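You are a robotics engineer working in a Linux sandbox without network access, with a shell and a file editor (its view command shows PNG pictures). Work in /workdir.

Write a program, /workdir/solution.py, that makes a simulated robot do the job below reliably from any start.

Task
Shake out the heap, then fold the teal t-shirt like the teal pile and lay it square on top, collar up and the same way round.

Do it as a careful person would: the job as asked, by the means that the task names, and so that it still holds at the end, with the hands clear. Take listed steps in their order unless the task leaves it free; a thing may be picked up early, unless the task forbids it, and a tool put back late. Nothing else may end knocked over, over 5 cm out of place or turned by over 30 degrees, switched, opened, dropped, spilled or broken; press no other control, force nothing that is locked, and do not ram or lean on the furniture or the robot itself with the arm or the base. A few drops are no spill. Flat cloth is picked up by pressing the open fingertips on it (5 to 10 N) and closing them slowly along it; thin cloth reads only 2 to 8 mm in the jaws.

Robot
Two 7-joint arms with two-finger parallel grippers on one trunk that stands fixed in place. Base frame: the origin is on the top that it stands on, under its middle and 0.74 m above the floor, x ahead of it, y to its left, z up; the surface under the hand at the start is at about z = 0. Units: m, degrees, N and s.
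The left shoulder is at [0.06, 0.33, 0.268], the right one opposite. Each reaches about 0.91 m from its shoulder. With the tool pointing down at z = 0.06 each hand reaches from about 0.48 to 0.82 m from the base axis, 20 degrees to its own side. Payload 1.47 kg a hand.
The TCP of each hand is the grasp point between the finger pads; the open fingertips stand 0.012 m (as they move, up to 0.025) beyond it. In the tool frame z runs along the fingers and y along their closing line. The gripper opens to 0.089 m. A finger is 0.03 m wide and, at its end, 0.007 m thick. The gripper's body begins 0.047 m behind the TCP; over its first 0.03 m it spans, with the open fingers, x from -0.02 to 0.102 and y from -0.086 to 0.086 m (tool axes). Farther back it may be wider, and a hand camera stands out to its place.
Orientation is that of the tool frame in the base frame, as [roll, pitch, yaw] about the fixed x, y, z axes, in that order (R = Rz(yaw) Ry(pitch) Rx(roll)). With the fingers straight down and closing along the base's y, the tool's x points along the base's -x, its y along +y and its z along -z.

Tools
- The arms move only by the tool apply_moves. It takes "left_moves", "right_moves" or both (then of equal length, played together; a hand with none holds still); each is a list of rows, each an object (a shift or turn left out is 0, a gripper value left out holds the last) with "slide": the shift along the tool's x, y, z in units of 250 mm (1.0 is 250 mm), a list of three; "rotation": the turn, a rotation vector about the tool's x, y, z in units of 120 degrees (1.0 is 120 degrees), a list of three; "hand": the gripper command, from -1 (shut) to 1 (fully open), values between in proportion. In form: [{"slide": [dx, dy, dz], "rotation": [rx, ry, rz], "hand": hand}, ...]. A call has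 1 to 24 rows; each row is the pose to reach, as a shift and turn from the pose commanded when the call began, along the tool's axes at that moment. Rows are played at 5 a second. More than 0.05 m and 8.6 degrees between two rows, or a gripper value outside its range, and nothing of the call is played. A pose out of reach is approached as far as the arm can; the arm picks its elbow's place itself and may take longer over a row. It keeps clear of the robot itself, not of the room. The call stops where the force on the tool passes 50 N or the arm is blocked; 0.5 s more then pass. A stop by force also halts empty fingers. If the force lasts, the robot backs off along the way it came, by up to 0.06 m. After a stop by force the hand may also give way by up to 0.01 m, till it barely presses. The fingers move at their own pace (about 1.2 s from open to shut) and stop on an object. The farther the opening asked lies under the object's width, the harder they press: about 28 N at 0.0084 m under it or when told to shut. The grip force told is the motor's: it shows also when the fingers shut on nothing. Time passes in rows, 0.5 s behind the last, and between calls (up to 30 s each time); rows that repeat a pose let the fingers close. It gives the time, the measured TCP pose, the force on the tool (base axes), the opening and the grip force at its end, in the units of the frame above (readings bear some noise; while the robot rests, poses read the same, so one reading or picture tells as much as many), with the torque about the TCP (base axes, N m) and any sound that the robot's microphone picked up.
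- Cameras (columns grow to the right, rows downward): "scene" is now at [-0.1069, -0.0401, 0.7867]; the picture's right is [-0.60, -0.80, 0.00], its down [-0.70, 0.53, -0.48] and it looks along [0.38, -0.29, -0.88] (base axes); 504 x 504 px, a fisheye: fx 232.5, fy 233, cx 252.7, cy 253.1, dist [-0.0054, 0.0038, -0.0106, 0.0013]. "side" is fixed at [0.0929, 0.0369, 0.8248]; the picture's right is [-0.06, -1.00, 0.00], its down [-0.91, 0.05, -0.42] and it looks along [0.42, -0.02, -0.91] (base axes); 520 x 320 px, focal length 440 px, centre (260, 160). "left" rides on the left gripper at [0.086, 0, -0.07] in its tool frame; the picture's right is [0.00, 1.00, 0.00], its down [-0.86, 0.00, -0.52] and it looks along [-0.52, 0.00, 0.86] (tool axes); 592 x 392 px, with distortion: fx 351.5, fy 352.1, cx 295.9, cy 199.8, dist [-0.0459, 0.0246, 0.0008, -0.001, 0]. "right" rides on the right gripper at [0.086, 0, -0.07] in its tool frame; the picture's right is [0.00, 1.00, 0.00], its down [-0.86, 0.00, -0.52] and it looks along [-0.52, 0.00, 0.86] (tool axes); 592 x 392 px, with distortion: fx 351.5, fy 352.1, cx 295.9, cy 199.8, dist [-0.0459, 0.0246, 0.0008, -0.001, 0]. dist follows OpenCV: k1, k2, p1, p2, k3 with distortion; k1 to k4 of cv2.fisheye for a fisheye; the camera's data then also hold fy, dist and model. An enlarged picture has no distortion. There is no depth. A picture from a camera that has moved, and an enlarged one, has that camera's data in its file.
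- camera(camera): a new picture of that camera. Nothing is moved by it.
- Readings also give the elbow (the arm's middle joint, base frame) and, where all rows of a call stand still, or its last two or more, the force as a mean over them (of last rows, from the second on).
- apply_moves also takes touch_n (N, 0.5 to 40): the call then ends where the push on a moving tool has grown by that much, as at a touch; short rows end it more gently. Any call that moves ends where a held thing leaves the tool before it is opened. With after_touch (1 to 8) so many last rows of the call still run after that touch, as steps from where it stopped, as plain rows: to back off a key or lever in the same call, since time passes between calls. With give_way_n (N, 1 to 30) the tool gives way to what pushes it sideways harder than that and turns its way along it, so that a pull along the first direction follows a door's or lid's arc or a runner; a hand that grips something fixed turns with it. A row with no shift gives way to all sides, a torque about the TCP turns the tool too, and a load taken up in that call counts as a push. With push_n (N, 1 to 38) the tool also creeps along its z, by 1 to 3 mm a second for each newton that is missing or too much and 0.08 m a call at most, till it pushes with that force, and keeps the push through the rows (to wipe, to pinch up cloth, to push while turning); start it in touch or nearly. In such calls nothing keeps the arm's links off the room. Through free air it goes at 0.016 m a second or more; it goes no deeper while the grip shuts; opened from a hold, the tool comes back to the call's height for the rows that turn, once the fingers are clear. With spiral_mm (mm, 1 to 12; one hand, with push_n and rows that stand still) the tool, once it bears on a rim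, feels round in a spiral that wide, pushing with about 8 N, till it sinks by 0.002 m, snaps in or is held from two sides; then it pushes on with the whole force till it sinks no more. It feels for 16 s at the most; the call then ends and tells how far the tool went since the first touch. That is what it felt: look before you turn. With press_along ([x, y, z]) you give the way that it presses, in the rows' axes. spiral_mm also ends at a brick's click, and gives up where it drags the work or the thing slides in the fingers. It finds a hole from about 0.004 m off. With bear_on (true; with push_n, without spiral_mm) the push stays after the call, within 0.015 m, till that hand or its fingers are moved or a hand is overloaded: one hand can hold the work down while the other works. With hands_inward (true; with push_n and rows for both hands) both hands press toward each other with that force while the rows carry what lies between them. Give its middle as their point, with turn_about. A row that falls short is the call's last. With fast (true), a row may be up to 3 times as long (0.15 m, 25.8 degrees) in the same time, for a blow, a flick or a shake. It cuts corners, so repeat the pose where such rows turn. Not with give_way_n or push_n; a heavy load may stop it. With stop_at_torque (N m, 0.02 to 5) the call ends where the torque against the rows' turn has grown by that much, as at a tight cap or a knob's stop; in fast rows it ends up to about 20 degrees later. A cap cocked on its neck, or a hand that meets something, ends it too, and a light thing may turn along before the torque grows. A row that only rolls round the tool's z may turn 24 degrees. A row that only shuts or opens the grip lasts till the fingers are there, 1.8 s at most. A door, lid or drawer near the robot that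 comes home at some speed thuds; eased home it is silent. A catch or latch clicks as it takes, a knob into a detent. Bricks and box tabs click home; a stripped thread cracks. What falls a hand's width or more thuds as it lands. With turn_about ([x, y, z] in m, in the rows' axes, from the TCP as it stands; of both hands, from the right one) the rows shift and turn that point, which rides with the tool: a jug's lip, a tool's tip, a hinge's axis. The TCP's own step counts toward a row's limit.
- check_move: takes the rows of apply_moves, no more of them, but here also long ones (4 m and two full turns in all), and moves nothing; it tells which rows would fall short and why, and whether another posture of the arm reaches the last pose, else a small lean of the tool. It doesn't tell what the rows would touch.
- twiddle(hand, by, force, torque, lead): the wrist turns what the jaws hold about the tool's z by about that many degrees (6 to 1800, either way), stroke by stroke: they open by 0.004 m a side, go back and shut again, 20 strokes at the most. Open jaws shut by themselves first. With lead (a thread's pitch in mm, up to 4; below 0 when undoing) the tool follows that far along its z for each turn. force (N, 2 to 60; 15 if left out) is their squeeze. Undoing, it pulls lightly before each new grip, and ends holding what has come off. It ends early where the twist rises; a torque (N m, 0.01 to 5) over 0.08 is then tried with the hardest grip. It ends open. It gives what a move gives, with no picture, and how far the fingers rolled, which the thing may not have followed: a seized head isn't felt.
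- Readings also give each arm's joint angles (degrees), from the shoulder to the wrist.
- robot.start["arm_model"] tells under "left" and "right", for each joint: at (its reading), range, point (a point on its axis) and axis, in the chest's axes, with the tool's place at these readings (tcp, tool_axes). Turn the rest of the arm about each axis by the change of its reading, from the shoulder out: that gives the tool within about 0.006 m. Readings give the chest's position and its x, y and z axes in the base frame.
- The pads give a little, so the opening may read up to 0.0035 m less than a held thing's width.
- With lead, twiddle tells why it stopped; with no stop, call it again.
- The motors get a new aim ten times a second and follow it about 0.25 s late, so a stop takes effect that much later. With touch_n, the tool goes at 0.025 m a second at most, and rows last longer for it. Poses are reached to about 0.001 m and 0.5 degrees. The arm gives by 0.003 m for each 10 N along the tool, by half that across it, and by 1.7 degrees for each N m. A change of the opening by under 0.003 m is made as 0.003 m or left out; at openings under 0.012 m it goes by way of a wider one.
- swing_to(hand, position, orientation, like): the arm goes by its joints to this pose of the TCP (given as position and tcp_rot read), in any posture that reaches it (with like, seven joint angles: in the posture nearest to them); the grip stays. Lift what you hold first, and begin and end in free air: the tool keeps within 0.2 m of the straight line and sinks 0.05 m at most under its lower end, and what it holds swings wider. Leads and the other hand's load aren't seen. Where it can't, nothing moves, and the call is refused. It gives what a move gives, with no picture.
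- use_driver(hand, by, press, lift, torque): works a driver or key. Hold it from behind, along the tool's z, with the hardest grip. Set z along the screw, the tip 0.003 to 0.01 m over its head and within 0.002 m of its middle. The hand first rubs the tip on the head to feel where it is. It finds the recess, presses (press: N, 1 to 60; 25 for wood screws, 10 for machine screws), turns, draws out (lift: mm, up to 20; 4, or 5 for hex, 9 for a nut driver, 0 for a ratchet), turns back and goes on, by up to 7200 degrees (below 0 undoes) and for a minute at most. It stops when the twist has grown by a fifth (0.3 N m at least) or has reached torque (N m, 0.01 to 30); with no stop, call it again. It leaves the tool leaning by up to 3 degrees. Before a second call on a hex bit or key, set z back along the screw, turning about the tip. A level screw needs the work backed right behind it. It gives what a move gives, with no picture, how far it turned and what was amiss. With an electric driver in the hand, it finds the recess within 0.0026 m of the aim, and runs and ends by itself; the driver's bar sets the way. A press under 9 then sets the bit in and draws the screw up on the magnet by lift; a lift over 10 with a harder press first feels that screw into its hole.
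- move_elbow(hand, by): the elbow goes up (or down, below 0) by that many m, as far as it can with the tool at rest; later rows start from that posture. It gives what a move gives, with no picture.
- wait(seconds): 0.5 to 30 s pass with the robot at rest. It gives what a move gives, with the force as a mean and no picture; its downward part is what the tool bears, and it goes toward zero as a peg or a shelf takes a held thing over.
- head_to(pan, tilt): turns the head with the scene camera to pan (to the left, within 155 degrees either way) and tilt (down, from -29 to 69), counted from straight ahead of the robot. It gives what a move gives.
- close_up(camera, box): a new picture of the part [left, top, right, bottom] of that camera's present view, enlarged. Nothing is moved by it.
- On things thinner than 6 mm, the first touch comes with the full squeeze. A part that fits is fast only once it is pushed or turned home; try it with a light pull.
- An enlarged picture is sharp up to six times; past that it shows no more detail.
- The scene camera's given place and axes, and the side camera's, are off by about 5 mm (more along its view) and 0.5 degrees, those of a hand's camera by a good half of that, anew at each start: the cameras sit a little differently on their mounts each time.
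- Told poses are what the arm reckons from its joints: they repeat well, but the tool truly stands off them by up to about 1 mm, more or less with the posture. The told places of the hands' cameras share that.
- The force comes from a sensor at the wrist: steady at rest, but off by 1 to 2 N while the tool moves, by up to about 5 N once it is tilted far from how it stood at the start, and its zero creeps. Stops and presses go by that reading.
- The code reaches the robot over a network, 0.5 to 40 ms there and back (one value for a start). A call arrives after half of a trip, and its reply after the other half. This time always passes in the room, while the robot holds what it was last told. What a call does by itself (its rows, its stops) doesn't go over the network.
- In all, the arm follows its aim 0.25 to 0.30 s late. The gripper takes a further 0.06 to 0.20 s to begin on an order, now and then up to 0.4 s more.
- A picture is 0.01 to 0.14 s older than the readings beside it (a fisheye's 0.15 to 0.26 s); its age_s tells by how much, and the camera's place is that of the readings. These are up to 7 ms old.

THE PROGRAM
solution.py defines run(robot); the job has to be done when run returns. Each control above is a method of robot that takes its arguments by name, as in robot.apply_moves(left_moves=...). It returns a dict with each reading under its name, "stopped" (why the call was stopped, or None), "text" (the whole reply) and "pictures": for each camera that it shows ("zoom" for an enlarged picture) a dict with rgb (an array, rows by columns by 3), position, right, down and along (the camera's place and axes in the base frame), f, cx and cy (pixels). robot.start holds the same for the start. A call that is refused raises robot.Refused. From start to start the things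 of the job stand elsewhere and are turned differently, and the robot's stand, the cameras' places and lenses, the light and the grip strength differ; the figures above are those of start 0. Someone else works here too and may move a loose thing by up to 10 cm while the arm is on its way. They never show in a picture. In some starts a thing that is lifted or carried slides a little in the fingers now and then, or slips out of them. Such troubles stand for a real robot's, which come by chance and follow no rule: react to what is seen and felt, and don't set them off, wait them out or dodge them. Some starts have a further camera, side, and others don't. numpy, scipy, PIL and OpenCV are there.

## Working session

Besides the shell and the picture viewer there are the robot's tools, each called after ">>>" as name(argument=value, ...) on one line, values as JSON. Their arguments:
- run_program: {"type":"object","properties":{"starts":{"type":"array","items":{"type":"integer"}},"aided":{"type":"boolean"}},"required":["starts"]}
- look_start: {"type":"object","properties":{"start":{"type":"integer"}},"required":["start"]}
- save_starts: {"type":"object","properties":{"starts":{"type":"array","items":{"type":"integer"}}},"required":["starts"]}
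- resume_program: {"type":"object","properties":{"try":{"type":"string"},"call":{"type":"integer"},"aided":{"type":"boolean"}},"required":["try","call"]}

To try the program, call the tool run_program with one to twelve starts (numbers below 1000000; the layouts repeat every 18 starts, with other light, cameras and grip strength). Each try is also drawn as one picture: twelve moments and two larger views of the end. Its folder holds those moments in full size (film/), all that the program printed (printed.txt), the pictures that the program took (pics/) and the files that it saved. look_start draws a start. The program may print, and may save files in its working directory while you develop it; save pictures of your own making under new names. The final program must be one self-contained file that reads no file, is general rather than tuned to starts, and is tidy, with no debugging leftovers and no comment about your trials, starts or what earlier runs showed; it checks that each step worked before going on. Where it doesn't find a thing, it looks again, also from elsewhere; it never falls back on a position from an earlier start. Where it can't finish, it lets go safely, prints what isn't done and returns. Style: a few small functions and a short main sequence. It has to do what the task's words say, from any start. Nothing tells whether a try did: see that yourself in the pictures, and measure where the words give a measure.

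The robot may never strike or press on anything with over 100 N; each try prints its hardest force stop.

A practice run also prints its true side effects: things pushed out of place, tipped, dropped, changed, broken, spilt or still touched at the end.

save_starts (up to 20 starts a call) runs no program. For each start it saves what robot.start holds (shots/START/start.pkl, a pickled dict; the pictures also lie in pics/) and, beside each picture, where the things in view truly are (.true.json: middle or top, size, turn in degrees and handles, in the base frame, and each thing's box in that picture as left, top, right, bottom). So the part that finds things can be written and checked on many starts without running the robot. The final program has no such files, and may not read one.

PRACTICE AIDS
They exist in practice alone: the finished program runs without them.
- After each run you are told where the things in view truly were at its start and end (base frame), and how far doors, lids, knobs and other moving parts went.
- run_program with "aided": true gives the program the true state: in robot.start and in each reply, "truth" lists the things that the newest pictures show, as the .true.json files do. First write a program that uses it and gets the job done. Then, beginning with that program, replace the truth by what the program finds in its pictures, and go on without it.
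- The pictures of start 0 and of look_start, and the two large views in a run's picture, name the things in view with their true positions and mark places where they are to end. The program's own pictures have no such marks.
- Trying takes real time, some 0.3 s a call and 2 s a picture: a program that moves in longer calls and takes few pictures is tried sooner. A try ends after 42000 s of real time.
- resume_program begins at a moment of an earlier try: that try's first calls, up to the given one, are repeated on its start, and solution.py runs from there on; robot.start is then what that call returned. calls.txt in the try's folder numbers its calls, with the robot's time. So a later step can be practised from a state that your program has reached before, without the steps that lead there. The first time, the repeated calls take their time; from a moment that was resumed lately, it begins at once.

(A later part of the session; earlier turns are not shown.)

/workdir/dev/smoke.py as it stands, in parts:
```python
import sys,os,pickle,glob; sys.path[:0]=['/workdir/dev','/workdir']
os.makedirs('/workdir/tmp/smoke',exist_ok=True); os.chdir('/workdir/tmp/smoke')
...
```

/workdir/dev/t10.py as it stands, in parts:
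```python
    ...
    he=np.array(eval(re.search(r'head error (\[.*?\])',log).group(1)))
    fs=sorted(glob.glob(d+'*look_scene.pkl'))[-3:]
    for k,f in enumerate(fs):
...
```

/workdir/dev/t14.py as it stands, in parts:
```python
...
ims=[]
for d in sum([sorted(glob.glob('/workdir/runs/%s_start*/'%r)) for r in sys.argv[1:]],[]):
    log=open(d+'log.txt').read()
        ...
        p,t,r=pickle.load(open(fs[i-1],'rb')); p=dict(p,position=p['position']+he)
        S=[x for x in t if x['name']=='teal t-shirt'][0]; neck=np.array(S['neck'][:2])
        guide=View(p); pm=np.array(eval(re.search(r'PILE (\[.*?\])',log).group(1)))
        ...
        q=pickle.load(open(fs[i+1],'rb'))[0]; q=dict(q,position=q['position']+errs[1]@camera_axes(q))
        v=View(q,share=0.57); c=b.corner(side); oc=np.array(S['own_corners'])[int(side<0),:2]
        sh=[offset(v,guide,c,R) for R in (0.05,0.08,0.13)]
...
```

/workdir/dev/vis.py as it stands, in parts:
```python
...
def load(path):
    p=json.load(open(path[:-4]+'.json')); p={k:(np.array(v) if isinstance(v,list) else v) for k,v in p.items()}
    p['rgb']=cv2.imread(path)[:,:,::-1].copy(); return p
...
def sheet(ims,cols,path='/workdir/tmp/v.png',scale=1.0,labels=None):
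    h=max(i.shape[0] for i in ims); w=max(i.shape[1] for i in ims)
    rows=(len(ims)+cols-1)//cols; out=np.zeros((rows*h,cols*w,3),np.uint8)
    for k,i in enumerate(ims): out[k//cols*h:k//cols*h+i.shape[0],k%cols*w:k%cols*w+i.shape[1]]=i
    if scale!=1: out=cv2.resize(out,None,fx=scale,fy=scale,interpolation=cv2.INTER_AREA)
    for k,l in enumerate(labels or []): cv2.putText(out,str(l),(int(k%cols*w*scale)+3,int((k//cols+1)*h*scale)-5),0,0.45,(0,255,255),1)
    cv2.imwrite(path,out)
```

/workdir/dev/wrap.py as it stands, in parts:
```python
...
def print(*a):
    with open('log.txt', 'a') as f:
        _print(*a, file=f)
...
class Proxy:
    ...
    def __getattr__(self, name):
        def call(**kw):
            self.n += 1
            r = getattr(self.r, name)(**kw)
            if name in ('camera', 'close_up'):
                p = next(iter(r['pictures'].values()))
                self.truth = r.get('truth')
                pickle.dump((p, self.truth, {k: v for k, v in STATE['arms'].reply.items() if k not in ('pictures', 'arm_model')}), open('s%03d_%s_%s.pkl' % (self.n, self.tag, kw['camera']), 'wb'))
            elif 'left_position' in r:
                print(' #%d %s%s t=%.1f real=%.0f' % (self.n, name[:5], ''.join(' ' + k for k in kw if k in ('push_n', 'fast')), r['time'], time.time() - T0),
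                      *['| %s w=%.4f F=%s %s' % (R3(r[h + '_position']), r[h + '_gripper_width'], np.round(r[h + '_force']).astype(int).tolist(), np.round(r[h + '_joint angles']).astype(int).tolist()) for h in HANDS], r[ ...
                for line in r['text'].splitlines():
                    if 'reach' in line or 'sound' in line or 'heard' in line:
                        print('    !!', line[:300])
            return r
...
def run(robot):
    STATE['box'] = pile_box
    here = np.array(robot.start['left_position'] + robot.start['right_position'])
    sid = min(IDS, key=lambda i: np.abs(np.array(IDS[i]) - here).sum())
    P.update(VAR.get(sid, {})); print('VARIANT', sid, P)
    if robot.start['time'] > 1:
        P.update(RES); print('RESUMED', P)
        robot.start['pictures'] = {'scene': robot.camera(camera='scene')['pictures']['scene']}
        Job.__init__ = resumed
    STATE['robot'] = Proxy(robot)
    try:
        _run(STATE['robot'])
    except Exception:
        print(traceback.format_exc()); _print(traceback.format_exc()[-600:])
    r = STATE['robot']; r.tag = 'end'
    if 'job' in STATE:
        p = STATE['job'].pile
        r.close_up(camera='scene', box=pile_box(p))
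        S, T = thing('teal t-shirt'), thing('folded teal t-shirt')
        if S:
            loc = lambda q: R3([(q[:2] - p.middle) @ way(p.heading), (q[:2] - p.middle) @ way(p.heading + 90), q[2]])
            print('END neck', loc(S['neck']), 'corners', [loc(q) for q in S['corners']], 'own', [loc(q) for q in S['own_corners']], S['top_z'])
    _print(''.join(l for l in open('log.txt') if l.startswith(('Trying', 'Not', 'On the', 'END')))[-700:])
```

View /workdir/tmp/a.png

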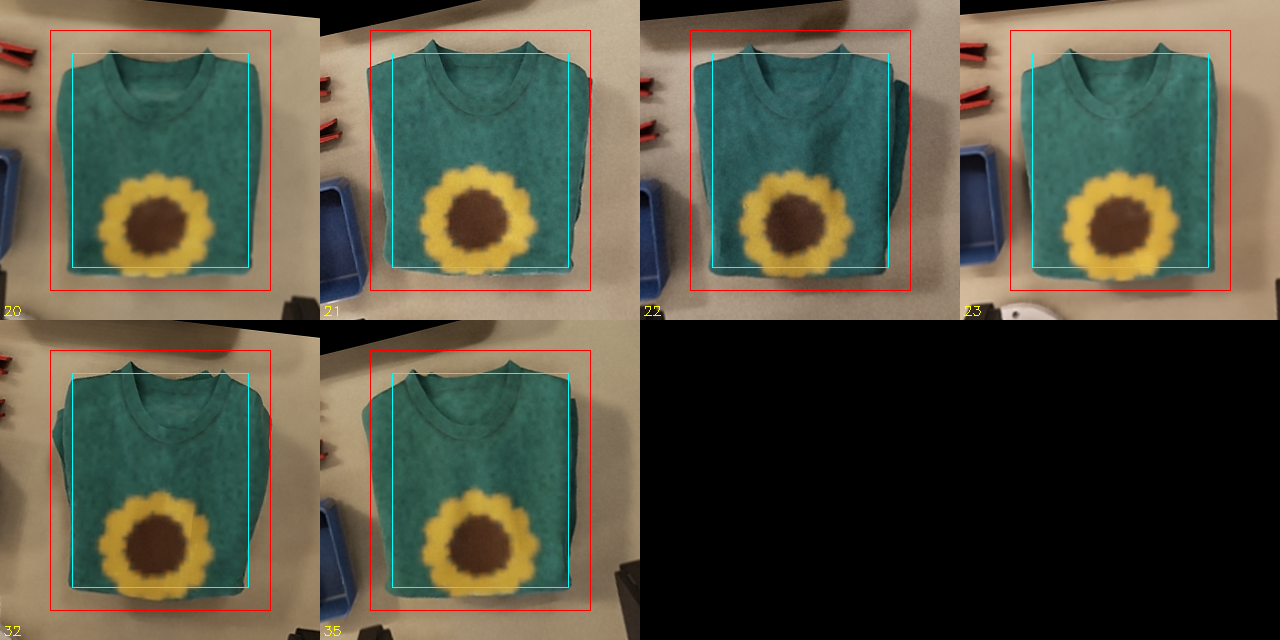

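View /workdir/tmp/v.png

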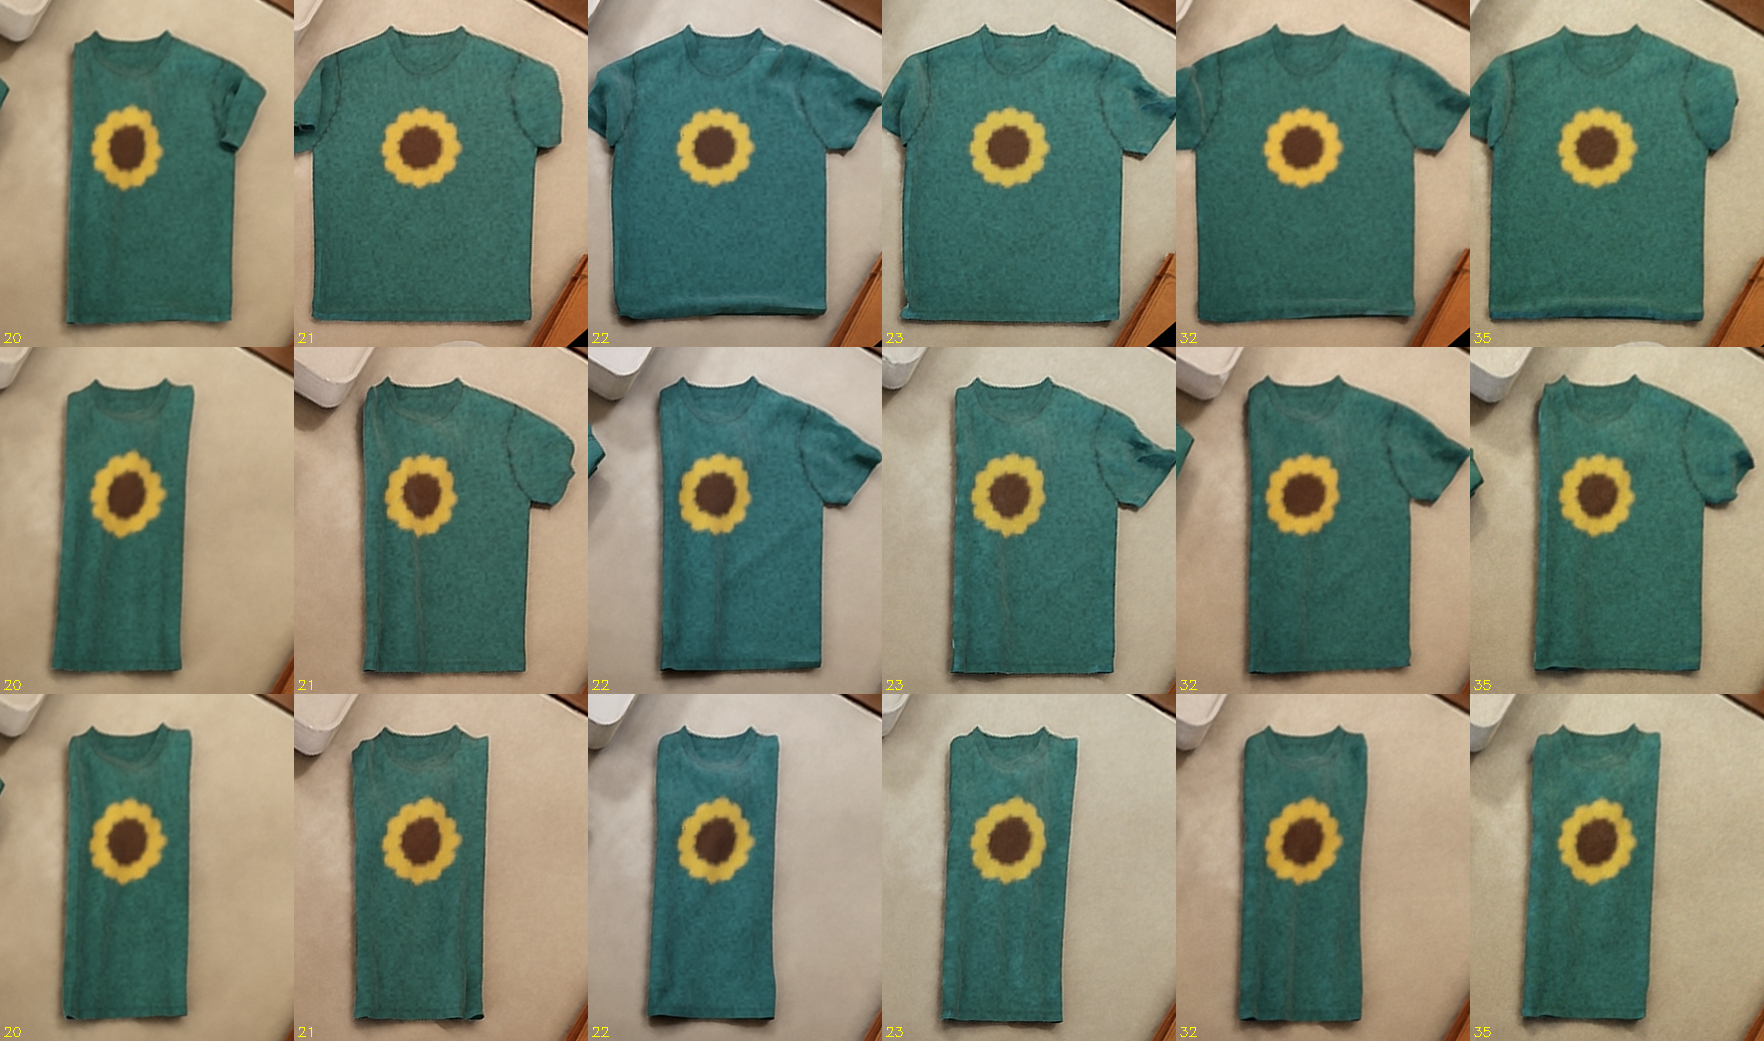

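View /workdir/tmp/b.png

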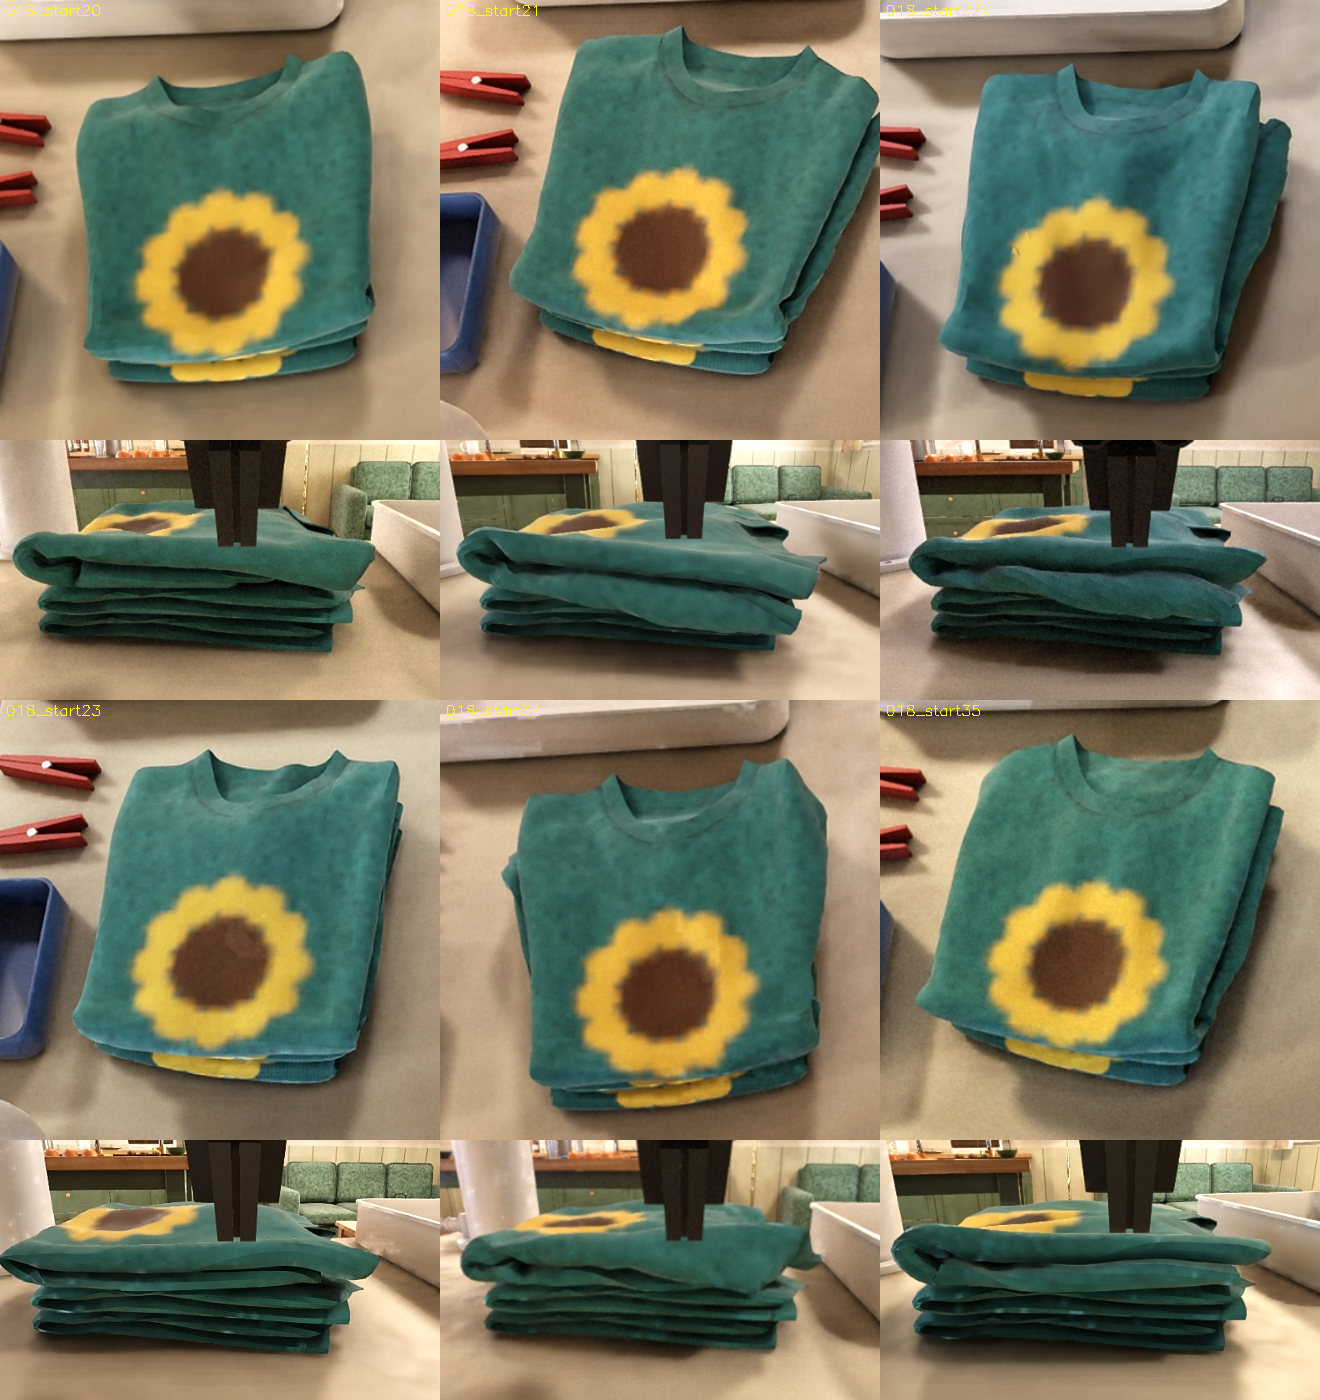

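```bash
cd /workdir && cat > dev/t15.py <<'E'
import sys,glob,pickle,cv2,re,numpy as np; sys.path.insert(0,'/workdir/dev'); import vis
ims=[];labels=[]
N=lambda im:np.clip(im*min(2.5,190/np.percentile(im,90)),0,255).astype(np.uint8)
for d in sum([sorted(glob.glob('/workdir/runs/%s_start*/'%r)) for r in sys.argv[1:]],[]):
    fs=sorted(glob.glob(d+'*stack_scene.pkl'))
    if not fs: continue
    p,t,r=pickle.load(open(fs[-1],'rb'))
    ims.append(N(cv2.resize(p['rgb'][60:320,0:260,::-1],(360,360)))); labels.append(d[-12:-1])
    S=[x for x in t if x['name']=='teal t-shirt'][0]
    L,R=np.array(r['left_position']),np.array(r['right_position']); m=(L+R)/2; ac=(L-R)[:2]/np.linalg.norm((L-R)[:2]); al=np.array([ac[1],-ac[0]])
    loc=lambda q:[int(round(1000*x)) for x in ((q[:2]-m[:2])@al,(q[:2]-m[:2])@ac,q[2]-m[2])]
    log=open(d+'log.txt').read()
    p0,t0,r0=pickle.load(open(sorted(glob.glob(d+'*look_scene.pkl'))[-1],'rb')); S0=[x for x in t0 if x['name']=='teal t-shirt'][0]
    oc=np.array(S0['own_corners']); end=eval(re.search(r'own (\[\[.*\]\])',log[log.index('END'):]).group(1))
    print(d[-12:-1],'strip hem sep %3.0f'%(1000*np.linalg.norm(oc[0]-oc[1])),'hang',[loc(np.array(q)) for q in S['own_corners']+[S['neck']]],'end',[int(1000*e[1]) for e in end],'w %.1f %.1f'%(1000*r['left_gripper_width'],1000*r['right_gripper_width']))
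vis.sheet(ims,4,labels=labels)
E
python dev/t15.py 015 016 >/dev/null; python dev/t15.py 015 016 | cut -c1-220; python dev/t15.py 017 018
```

```text
015_start11 strip hem sep  76 hang [[-6, 62, -216], [-3, -87, -222], [-18, -16, -199], [-13, 5, -177], [19, -15, -236]] end [79, -95, -10, 13] w 5.9 4.1
015_start16 strip hem sep  70 hang [[-13, 73, -213], [-4, -67, -225], [-16, -14, -177], [-8, 28, -197], [28, -24, -233]] end [70, -75, -17, 29] w 4.9 6.4
015_start17 strip hem sep  53 hang [[-11, 42, -219], [-3, -54, -220], [-15, -2, -191], [-10, 10, -196], [30, -4, -237]] end [47, -60, -2, 12] w 4.9 5.2
/015_start7 strip hem sep  55 hang [[-21, 34, -214], [-13, -43, -220], [-14, -2, -181], [-17, 19, -171], [33, 1, -229]] end [25, -57, -5, 17] w 5.7 6.1
/015_start8 strip hem sep  47 hang [[-23, 53, -205], [-6, -37, -217], [-11, -4, -173], [-17, 18, -200], [18, -9, -237]] end [55, -42, -3, 15] w 4.4 6.1
/016_start8 strip hem sep  47 hang [[-23, 24, -198], [-17, -21, -200], [4, -29, -159], [-28, -2, -167], [29, -11, -219]] end [38, -26, -25, 6] w 6.7 6.7
017_start18 strip hem sep  87 hang [[-21, 40, -223], [-16, -36, -221], [-2, -27, -154], [-16, 11, -163], [39, 11, -202]] end [56, -61, -47, 13] w 6.7 7.1
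017_start19 strip hem sep 106 hang [[-21, 48, -219], [-27, -28, -220], [-16, -15, -146], [-9, 21, -149], [73, -9, -200]] end [45, -67, -28, 33] w 6.1 5.3
017_start24 strip hem sep  53 hang [[-45, 27, -194], [-47, -30, -188], [-1, -29, -152], [-9, -5, -171], [37, -11, -222]] end [32, -35, -23, -2] w 6.8 4.7
017_start27 strip hem sep  61 hang [[-13, 26, -222], [-14, -30, -229], [7, -37, -141], [-5, -14, -150], [67, 22, -191]] end [43, -41, -39, -15] w 6.4 6.4
017_start30 strip hem sep 105 hang [[-14, 29, -225], [1, -48, -223], [10, -31, -144], [-5, -18, -138], [54, 21, -196]] end [48, -74, -35, -14] w 7.2 6.4
017_start31 strip hem sep  91 hang [[-7, 17, -214], [-7, -43, -220], [-6, -31, -163], [-33, 1, -152], [67, 8, -197]] end [23, -64, -40, -6] w 7.0 6.7
018_start20 strip hem sep  76 hang [[1, 51, -215], [-22, -35, -200], [-18, -19, -165], [-9, 11, -142], [17, -6, -226]] end [76, -39, -15, 7] w 6.2 6.2
018_start21 strip hem sep  91 hang [[-23, 43, -201], [-5, -71, -216], [-8, -17, -168], [-21, 16, -172], [8, 5, -228]] end [50, -122, -16, 18] w 6.5 6.1
018_start22 strip hem sep  92 hang [[-14, 60, -209], [-6, -73, -209], [-15, -20, -167], [-24, 12, -152], [10, 13, -227]] end [77, -109, -20, 27] w 6.5 6.5
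018_start23 strip hem sep  64 hang [[-31, 18, -199], [-5, -36, -203], [6, -11, -153], [-19, 13, -139], [27, 0, -219]] end [29, -49, -12, 17] w 6.4 6.9
018_start32 strip hem sep 100 hang [[-5, 44, -210], [-5, -61, -200], [-9, -14, -162], [-12, 7, -175], [21, 5, -224]] end [78, -84, -12, 8] w 6.4 6.4
018_start35 strip hem sep  85 hang [[-20, 38, -207], [-28, -36, -205], [-23, -25, -170], [-8, 15, -159], [30, 12, -223]] end [55, -58, -35, 20] w 6.8 6.5
```

View /workdir/tmp/v.png

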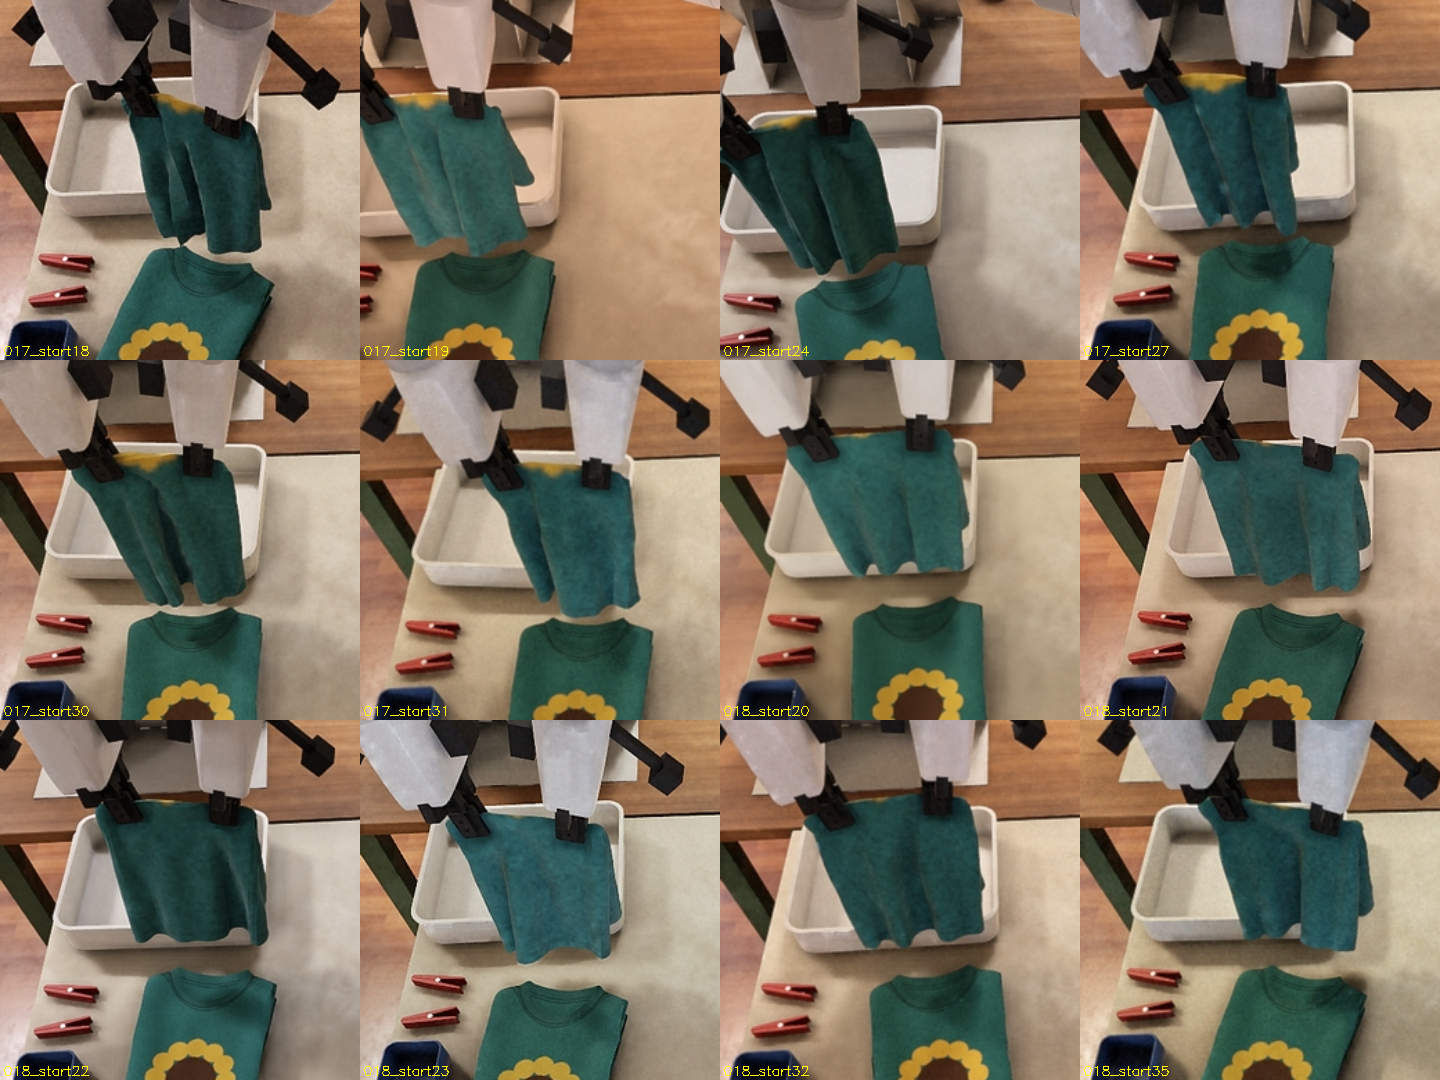

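```bash
cd /workdir; cat dev/build.sh; cat dev/head.py dev/move.py
```

```text
#!/bin/sh
cd /workdir
cat dev/head.py dev/move.py dev/see.py dev/steps.py > solution.py
for f in "$@"; do cat dev/$f.py >> solution.py; done
python -c "import ast;ast.parse(open('solution.py').read())" && wc -l solution.py
"""Shake out the teal t-shirt, fold it like the teal pile and lay it on top of that pile.

The heap is taken by its outermost ends, shaken and laid down, which frees the hem. By the hem the shirt is
shaken again and laid flat, face up. Both sides are tucked under, and the strip is lifted by its middle,
so that it hangs folded in two, and laid on the pile. Every step starts from a fresh look at the shirt.
"""
import cv2
import numpy as np
from scipy.spatial.transform import Rotation as Rot

HANDS = ('left', 'right')
SIDE = {'left': 1, 'right': -1}
SHOULDER = {'left': np.array([0.06, 0.33, 0.268]), 'right': np.array([0.06, -0.33, 0.268])}
PARK = {'left': np.array([0.33, 0.42, 0.30]), 'right': np.array([0.33, -0.54, 0.30])}       # out of the head's sight
READY = {'left': np.array([0.36, 0.17, 0.27]), 'right': np.array([0.40, -0.40, 0.27])}      # free air to turn the wrists in
FAST = 0.62          # m a second, for empty hands
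TIP = 0.024          # fingertips beyond the TCP while the jaws are less than half open
LIE = 30             # heading at which the flat shirt has its neck in reach of the left hand, its hem of the right


class Trouble(Exception):
    """A step did not come out as it should."""


def unit(v):
    v = np.asarray(v, float)
    return v / max(np.linalg.norm(v), 1e-9)


def heading(v):
    return np.degrees(np.arctan2(v[1], v[0]))


def way(angle):
    return np.array([np.cos(np.radians(angle)), np.sin(np.radians(angle))])


def at(xy, z):
    return np.array([xy[0], xy[1], z], float)


# ---------------------------------------------------------------- moving

def needed_lean(hand, p, tilt):
    """By how much more the fingers must lean from or toward the shoulder (degrees, as a level vector) for easy reach."""
    d = p - SHOULDER[hand]
    extra = np.outer(np.arange(1, 340) // 2 * 0.5 * (-1) ** np.arange(339), unit(d[:2]))
    lean = np.radians(tilt + extra)
    angle = np.linalg.norm(lean, axis=1)
    fingers = np.c_[lean * np.sinc(angle / np.pi)[:, None], -np.cos(angle)]
    flange = d - 0.247 * fingers
    along = (flange * fingers).sum(1)
    aside = flange - along[:, None] * fingers
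    wrist = flange - 0.076 * aside / np.linalg.norm(aside, axis=1)[:, None]
    span = np.linalg.norm(wrist, axis=1)
    fault = np.maximum(abs(span - 0.4) - 0.235, 0) + np.maximum(0.12 - wrist[:, :2] @ unit(d[:2]), 0)
    return extra[np.argmin(fault)]


def tool_rotation(hand, pose):
    """pose: x, y, z, yaw, tilt x, tilt y. At yaw 0 the fingers close along y and the camera is on the robot's side."""
    lean = pose[4:6] + needed_lean(hand, pose[:3], pose[4:6])
    return Rot.from_rotvec([lean[1], -lean[0], 0], degrees=True) * Rot.from_euler('yz', [180, pose[3]], degrees=True)


def yaw_at(hand, xy, wrist):
    """The yaw that the hand has at xy with its last joint at the angle wrist."""
    return wrist + heading(xy[:2] - SHOULDER[hand][:2]) + 180 * SIDE[hand]


def to(p=None, yaw=None, tilt=None, grip=None):
    """A waypoint; what is left out stays as it is."""
    return p, yaw, tilt, grip


class Arms:
    """Moves both hands along waypoints given in the base frame."""

    def __init__(self, robot):
        self.robot = robot
        self.reply = robot.start
        self.pose = {h: np.r_[self.position(h), (self.reply[h + '_tcp_rot'][2] + 360) % 360 - 180, 0, 0] for h in HANDS}

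    def position(self, hand):
        return np.array(self.reply[hand + '_position'], float)

    def rotation(self, hand):
        return Rot.from_euler('xyz', self.reply[hand + '_tcp_rot'], degrees=True)

    def opening(self, hand):
        return self.reply[hand + '_gripper_width']

    def holds(self, hand):
        return 0.001 < self.opening(hand) < 0.02

    def rows(self, hand, steps):
        p0, back = self.position(hand), self.rotation(hand).inv()
        rows = []
        for pose, grip in steps:
            row = {'slide': (back.apply(pose[:3] - p0) / 0.25).tolist(),
                   'rotation': ((back * tool_rotation(hand, pose)).as_rotvec(degrees=True) / 120).tolist()}
            if grip is not None:
                row['hand'] = float(np.clip(grip / 0.0445 - 1, -1, 1))
            rows.append(row)
        return rows

    def play(self, steps, **options):
        """steps: for each hand a list of (pose, grip), one a row."""
        while steps:
            count = min(24, len(next(iter(steps.values()))))
            for h, todo in steps.items():
                back = self.rotation(h).inv()
                far = [k for k, (pose, _) in enumerate(todo[:count]) if (back * tool_rotation(h, pose)).magnitude() > 2.0]
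                count = max(1, min([count] + far))
            self.reply = self.robot.apply_moves(**{h + '_moves': self.rows(h, s[:count]) for h, s in steps.items()}, **options)
            for h in steps:
                self.pose[h] = steps[h][count - 1][0].copy()
            short = [line for line in self.reply['text'].splitlines() if 'out of reach' in line]
            miss = max(np.linalg.norm(self.position(h) - self.pose[h][:3]) for h in steps)
            if self.reply['stopped'] or (short and miss > 0.01):
                for h in steps:
                    self.settle(h)
                if 'touch_n' in options:
                    return
                raise Trouble(self.reply['stopped'] or short[0])
            steps = {h: s[count:] for h, s in steps.items() if s[count:]}

    def settle(self, hand):
        """Take the measured pose as the planned one."""
        rot, pose = self.rotation(hand), self.pose[hand]
        fingers = rot.apply([0, 0, 1])
        lean = unit(fingers[:2]) * np.degrees(np.arccos(np.clip(-fingers[2], -1, 1)))
        upright = Rot.from_rotvec([-lean[1], lean[0], 0], degrees=True) * rot
        yaw = heading(upright.apply([-1, 0, 0]))
        p = self.position(hand)
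        self.pose[hand] = np.r_[p, pose[3] + (yaw - pose[3] + 180) % 360 - 180, lean]

    def swing(self, hand, p, yaw):
        """Go by the joints to the plain posture, elbow up, with the hand at p and turned as near to yaw as the wrist allows."""
        side, reach = SIDE[hand], heading(p - SHOULDER[hand])
        wrist = np.clip(yaw - yaw_at(hand, p, 0), -165, 165)
        pose = np.r_[p, yaw_at(hand, p, wrist), 0, 0]
        self.reply = self.robot.swing_to(hand=hand, position=p.tolist(), like=[-side * reach, -25, 0, 140, 0, 65, float(side * wrist)],
                                         orientation=tool_rotation(hand, pose).as_euler('xyz', degrees=True).tolist())
        self.pose[hand] = pose

    def move(self, speed=0.22, ease=0, touch=None, **ways):
        """From waypoint to waypoint, the hands together, at about that many m a second.

        With ease (seconds) the hands gather and lose speed gradually and pass through the waypoints.
        With touch they stop short where they meet with that many N."""
        ways = {h: w if isinstance(w, list) else [w] for h, w in ways.items()}
        options = {'touch_n': touch} if touch else {'fast': True} if speed > 0.24 else {}
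        turn = np.clip(speed * 34, 7.2, 22)
        poses = {h: [self.pose[h]] for h in ways}
        grips = {h: [None] for h in ways}
        for h in ways:
            for p, yaw, tilt, grip in ways[h]:
                last = poses[h][-1]
                goal = np.r_[last[:3] if p is None else p, last[3] if yaw is None else yaw, last[4:] if tilt is None else tilt]
                poses[h] += list(np.linspace(last, goal, 13)[1:])
                grips[h] += [grip] * 12
        cost = 1e-6
        for h in ways:
            poses[h] = np.array(poses[h])
            rots = Rot.concatenate([tool_rotation(h, q) for q in poses[h]])
            cost = np.maximum(cost, np.degrees((rots[:-1].inv() * rots[1:]).magnitude()) / turn)
            cost = np.maximum(cost, np.linalg.norm(np.diff(poses[h][:, :3], axis=0), axis=1) * 5 / speed)
        total = np.r_[0, np.cumsum(cost)]
        if ease:
            pace = np.cumsum(np.convolve(np.ones(int(np.ceil(total[-1]))), np.ones(int(ease * 5))))
            marks = pace / pace[-1] * total[-1]
        else:
            marks = np.concatenate([np.linspace(a, b, max(1, int(np.ceil(b - a - 1e-3))) + 1)[1:]
                                    for a, b in zip(total[:-1:12], total[12::12])])
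        places = np.interp(marks, total, np.arange(len(total)))
        self.play({h: [(np.array([np.interp(k, np.arange(len(total)), column) for column in poses[h].T]), grips[h][int(np.ceil(k - 1e-6))])
                       for k in places] for h in ways}, **options)

    def park(self, hands=HANDS):
        self.move(FAST, **{h: [to(at(self.pose[h], max(0.16, self.pose[h][2]))), to(PARK[h], tilt=(0, 0))] for h in hands})

    def best_yaw(self, hand, closing, stations, camera=None):
        """A yaw whose jaws close along the heading closing and that suits the wrist at all stations (place, turn)."""
        def cost(yaw):
            wrist = max(abs(yaw + turn - yaw_at(hand, xy, 0)) for xy, turn in stations)
            wrong_side = camera is not None and way(yaw + 180) @ camera < 0
            return 0.3 * abs(yaw - self.pose[hand][3]) + wrist + 20 * max(wrist - 155, 0) + 5000 * wrong_side
        return min((closing - 90 + 180 * k for k in range(-4, 5)), key=cost)

    def together(self, half, path, wrists=None, splay=0, grip=None, **pace):
        """Move the hands as a pair along path: (middle, height, heading from right hand to left[, tilt]).

        They stay half from the middle and turn with the heading, or else keep the given wrist angles."""
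        start = (heading(self.pose['left'] - self.pose['right']) + 90) % 360 - 90
        ways = {h: [] for h in HANDS}
        for middle, z, across, *tilt in path:
            for h in HANDS:
                p = at(middle + SIDE[h] * half * way(across), z)
                yaw = yaw_at(h, p, wrists[h]) if wrists else self.pose[h][3] + across - start
                ways[h].append(to(p, yaw, tilt[0] - SIDE[h] * splay * way(across) if tilt else None, grip))
        self.move(**pace, **ways)

    def carry(self, *route, **options):
        self.together(*route, **options)
        self.check_hold()

    def half(self):
        return np.linalg.norm(self.pose['left'][:2] - self.pose['right'][:2]) / 2

    def shake(self):
        jerks = [(0.05, -0.08), (-0.03, 0)] * 2 + [(0, 0)]
        self.play({h: [(self.pose[h] + [x, 0, z, 0, 0, 0], None) for x, z in jerks] for h in HANDS}, fast=True)
        self.check_hold()

    def check_hold(self):
        if not all(self.holds(h) for h in HANDS):
            raise Trouble('the shirt has slipped out of a hand')

    def release(self, opening=0.03):
        self.move(**{h: [to(grip=opening), to(self.pose[h][:3] + [0, 0, 0.04])] for h in HANDS})
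```

```bash
cd /workdir; cat dev/see.py
```

```text
# ---------------------------------------------------------------- seeing

CELL = 0.002         # pictures are laid out on a level grid of such cells
GRID = np.array([0.08, -0.62]) + CELL * np.indices((390, 580)).transpose(1, 2, 0)
FLAT = 0.004         # height of cloth that lies flat on the table


def project(picture, points):
    """Pixels at which points of the base frame show."""
    x, y, z = ((points - picture['position']) @ np.array(picture[axis]) for axis in ('right', 'down', 'along'))
    x, y = x / np.maximum(z, 1e-3), y / np.maximum(z, 1e-3)
    if picture.get('dist') is not None:
        k1, k2, p1, p2, k3 = picture['dist']
        r = np.minimum(x * x + y * y, 1.5)
        radial = 1 + r * (k1 + r * (k2 + r * k3))
        x, y = x * (radial + 2 * p1 * y + 2 * p2 * x) + p2 * r, y * (radial + 2 * p2 * x + 2 * p1 * y) + p1 * r
    return np.stack([picture['f'] * x + picture['cx'], picture.get('fy', picture['f']) * y + picture['cy']], -1)


def grown(mask, by):
    return cv2.distanceTransform((~mask).astype(np.uint8), cv2.DIST_L2, 5) * CELL <= by


def around(xy, radius):
    return ((GRID - xy) ** 2).sum(-1) < radius ** 2


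class View:
    """The upper share of a picture as it lies on the level plane at height z."""

    def __init__(self, picture, z=FLAT, share=1.0):
        rgb = cv2.GaussianBlur(picture['rgb'][:int(share * len(picture['rgb']))].astype(np.float32), (0, 0), 0.8)
        pixels = project(picture, np.dstack([GRID, np.full(GRID.shape[:2], z)])).astype(np.float32)
        self.rgb = cv2.remap(rgb, pixels, None, cv2.INTER_LINEAR)
        self.seen = ((pixels > 1) & (pixels < np.array(rgb.shape[1::-1]) - 2)).all(-1)
        r, g, b = np.moveaxis(self.rgb, -1, 0)
        self.teal = (g > 1.22 * r + 2) & (g > 0.7 * b)
        self.yellow = (g > 1.8 * b + 10) & (r > g) & (r < 1.45 * g)

    def garments(self, without=False):
        """The pieces of teal cloth in view, the largest first."""
        cloth = ((self.teal | self.yellow) & ~np.array(without)).astype(np.uint8)
        cloth = cv2.morphologyEx(cv2.medianBlur(cloth, 3), cv2.MORPH_CLOSE, np.ones((5, 5)))
        contours = sorted(cv2.findContours(cloth, cv2.RETR_EXTERNAL, cv2.CHAIN_APPROX_NONE)[0], key=cv2.contourArea, reverse=True)
        found = [Garment(self, c) for c in contours if cv2.contourArea(c) * CELL ** 2 > 0.012]
        return [g for g in found if self.teal[g.mask].mean() > 0.5]


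def motif_of(yellow):
    """Middle and area of the print whose yellow cells are given."""
    points = GRID[cv2.medianBlur(yellow.astype(np.uint8), 3) > 0].astype(np.float32)
    if len(points) > 50:
        points = points[np.linalg.norm(points - np.median(points, 0), axis=1) < 0.08]
    if len(points) <= 50:
        return None, 0.0
    moments = cv2.moments(cv2.convexHull(points / CELL))
    return np.array([moments['m10'], moments['m01']]) / max(moments['m00'], 1) * CELL, moments['m00'] * CELL ** 2


class Garment:
    """A piece of cloth in a view: its outline, its middle, and its print as far as that shows."""

    def __init__(self, view, contour):
        self.view = view
        self.mask = cv2.drawContours(np.zeros(view.teal.shape, np.uint8), [contour], 0, 1, -1) > 0
        self.outline = GRID[contour[:, 0, 1], contour[:, 0, 0]]
        self.middle, self.area = GRID[self.mask].mean(0), self.mask.sum() * CELL ** 2
        self.motif, self.motif_area = motif_of(view.yellow & self.mask)

    def box(self):
        """Middle, sides and heading of the first side of the smallest rectangle round it."""
        return cv2.minAreaRect(self.outline.astype(np.float32))

    def ends(self, direction=None):
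        """Two spots just inside its outermost ends, in that direction or else on its longest diameter."""
        hull = cv2.convexHull(self.outline.astype(np.float32))[:, 0]
        between = hull[:, None] - hull
        spans = np.linalg.norm(between, axis=2) if direction is None else between @ direction
        tips = hull[list(divmod(spans.argmax(), len(hull)))]
        return [tip + 0.023 * unit(GRID[self.mask & around(tip, 0.03)].mean(0) - tip) for tip in tips]


class Body:
    """Hem and sides of a shirt that lies open, neck toward the heading angle; u runs to the neck and v to the left."""

    def __init__(self, outline, angle):
        for _ in range(3):
            self.along, self.across = way(angle), way(angle + 90)
            u, v = outline @ self.along, outline @ self.across
            lower = (u > u.min() + 0.05) & (u < u.min() + 0.55 * np.ptp(u))
            middle, half = (v[lower].max() + v[lower].min()) / 2, np.ptp(v[lower]) / 2
            hem = (u < u.mean()) & (abs(v - middle) < half - 0.035)
            edges = [(v[hem], u[hem])] + [(u[lower & (side * (v - middle) > 0)], v[lower & (side * (v - middle) > 0)]) for side in (1, -1)]
            if min(len(a) for a, _ in edges) < 20:
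                self.fault = np.inf
                return
            lines = [np.polyfit(a, b, 1) for a, b in edges]
            angle += np.degrees(np.arctan(lines[1][0] + lines[2][0])) / 2
        self.hem, self.sides = lines[0], {1: lines[1], -1: lines[2]}
        self.u, self.v, self.length = u, v, np.ptp(u)
        self.width = np.linalg.norm(self.corner(1) - self.corner(-1))
        self.fault = (np.mean([np.std(b - np.polyval(line, a)) for (a, b), line in zip(edges, lines)])
                      + 0.01 * abs(lines[0][0]) + 0.01 * abs(lines[1][0] - lines[2][0]))

    def point(self, u, v):
        return u * self.along + v * self.across

    def peak(self, points, near):
        """The corner of the collar: where the cloth goes farthest toward the neck, about in line with near."""
        points = points[abs((points - near) @ self.across) < 0.025]
        if not len(points):
            raise Trouble('the collar is not to be seen')
        return points[points @ self.along > (points @ self.along).max() - 0.004].mean(0)

    def middle_at(self, u):
        v = self.v[abs(self.u - u) < 0.015]
        return self.point(u, (v.max() + v.min()) / 2)

    def corner(self, side):
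        (a, b), (c, d) = self.hem, self.sides[side]
        u = (a * d + b) / (1 - a * c)
        return self.point(u, c * u + d)


def camera_error(reply, hand, pictures):
    """How far the hand's camera sits off its told place (in its own axes), by where the open fingers show.

    The last picture belongs to reply; the others, of other backgrounds, help to tell the fingers from dark things."""
    picture = pictures[-1]
    bright = cv2.GaussianBlur(np.max([p['rgb'].max(2) for p in pictures], 0).astype(np.float32), (0, 0), 1)
    dark = np.clip(3 - bright / (np.percentile(bright, 3) + 1), -1, 1).astype(np.float32)
    tool = Rot.from_euler('xyz', reply[hand + '_tcp_rot'], degrees=True)
    half = reply[hand + '_gripper_width'] / 2
    slopes, shifts = [], []
    for side in (1, -1):
        finger = reply[hand + '_position'] + tool.apply(
            [(x, side * (half + y), z) for x in (0.015, -0.015) for y in (0, 0.008) for z in (0.012, -0.02)])
        pixels = project(picture, finger)
        shape = cv2.fillConvexPoly(np.zeros_like(dark), cv2.convexHull(np.round(pixels).astype(np.int32)), 1)
        shape = 2 * shape - cv2.dilate(shape, np.ones((13, 13)))
        u, v = np.round(pixels[0]).astype(int)
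        score = cv2.matchTemplate(dark[v - 38:v + 93, u - 68:u + 68], shape[v - 10:v + 65, u - 40:u + 40], cv2.TM_CCORR)
        shifts += list(np.array(cv2.minMaxLoc(score)[3]) - 28)
        slopes += list((project(picture, finger[0] - 0.001 * camera_axes(picture)) - pixels[0]).T / 0.001)
    error, misfit = np.linalg.lstsq(np.array(slopes), np.array(shifts, float), rcond=None)[:2]
    return error if misfit.sum() < 16 else np.zeros(3)


def camera_axes(picture):
    return np.array([picture[axis] for axis in ('right', 'down', 'along')])


def find_body(garment, pile):
    """The best fit of hem and sides, or None where the shirt lies open neither in its width nor in its length."""
    fits = [b for b in (Body(garment.outline, angle) for angle in range(0, 360, 15)) if b.fault < 0.008]
    fits = [b for b in fits if 0.8 < b.width / pile.width < 2.1 and (b.width > 1.55 * pile.width or b.length > 1.75 * pile.length)]
    if garment.motif is not None:
        fits = [b for b in fits if (garment.motif - b.corner(1)) @ b.along > 0.52 * b.length]
    return min(fits, key=lambda b: b.fault, default=None)


def offset(view, guide, spot, radius):
    """The shift from where the guide view has the cloth round spot to where this view has it, and how well they then agree."""
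    near = view.seen & around(spot, radius)
    if near.sum() * CELL ** 2 < radius ** 2:
        return np.zeros(2), 0.0
    j, i, wide, high = cv2.boundingRect(near.astype(np.uint8))
    span = 18
    patch = (near * (2.0 * view.teal - 1)).astype(np.float32)[i:i + high, j:j + wide]
    field = np.pad(2.0 * guide.teal - 1, span).astype(np.float32)[i:i + high + 2 * span, j:j + wide + 2 * span]
    shifts = (span - np.indices((2 * span + 1,) * 2).reshape(2, -1).T) * CELL
    score = cv2.matchTemplate(field, patch, cv2.TM_CCORR).ravel() / near.sum() - 0.3 * np.linalg.norm(shifts, axis=1)
    return shifts[score >= score.max() - 0.002].mean(0), score.max()
```

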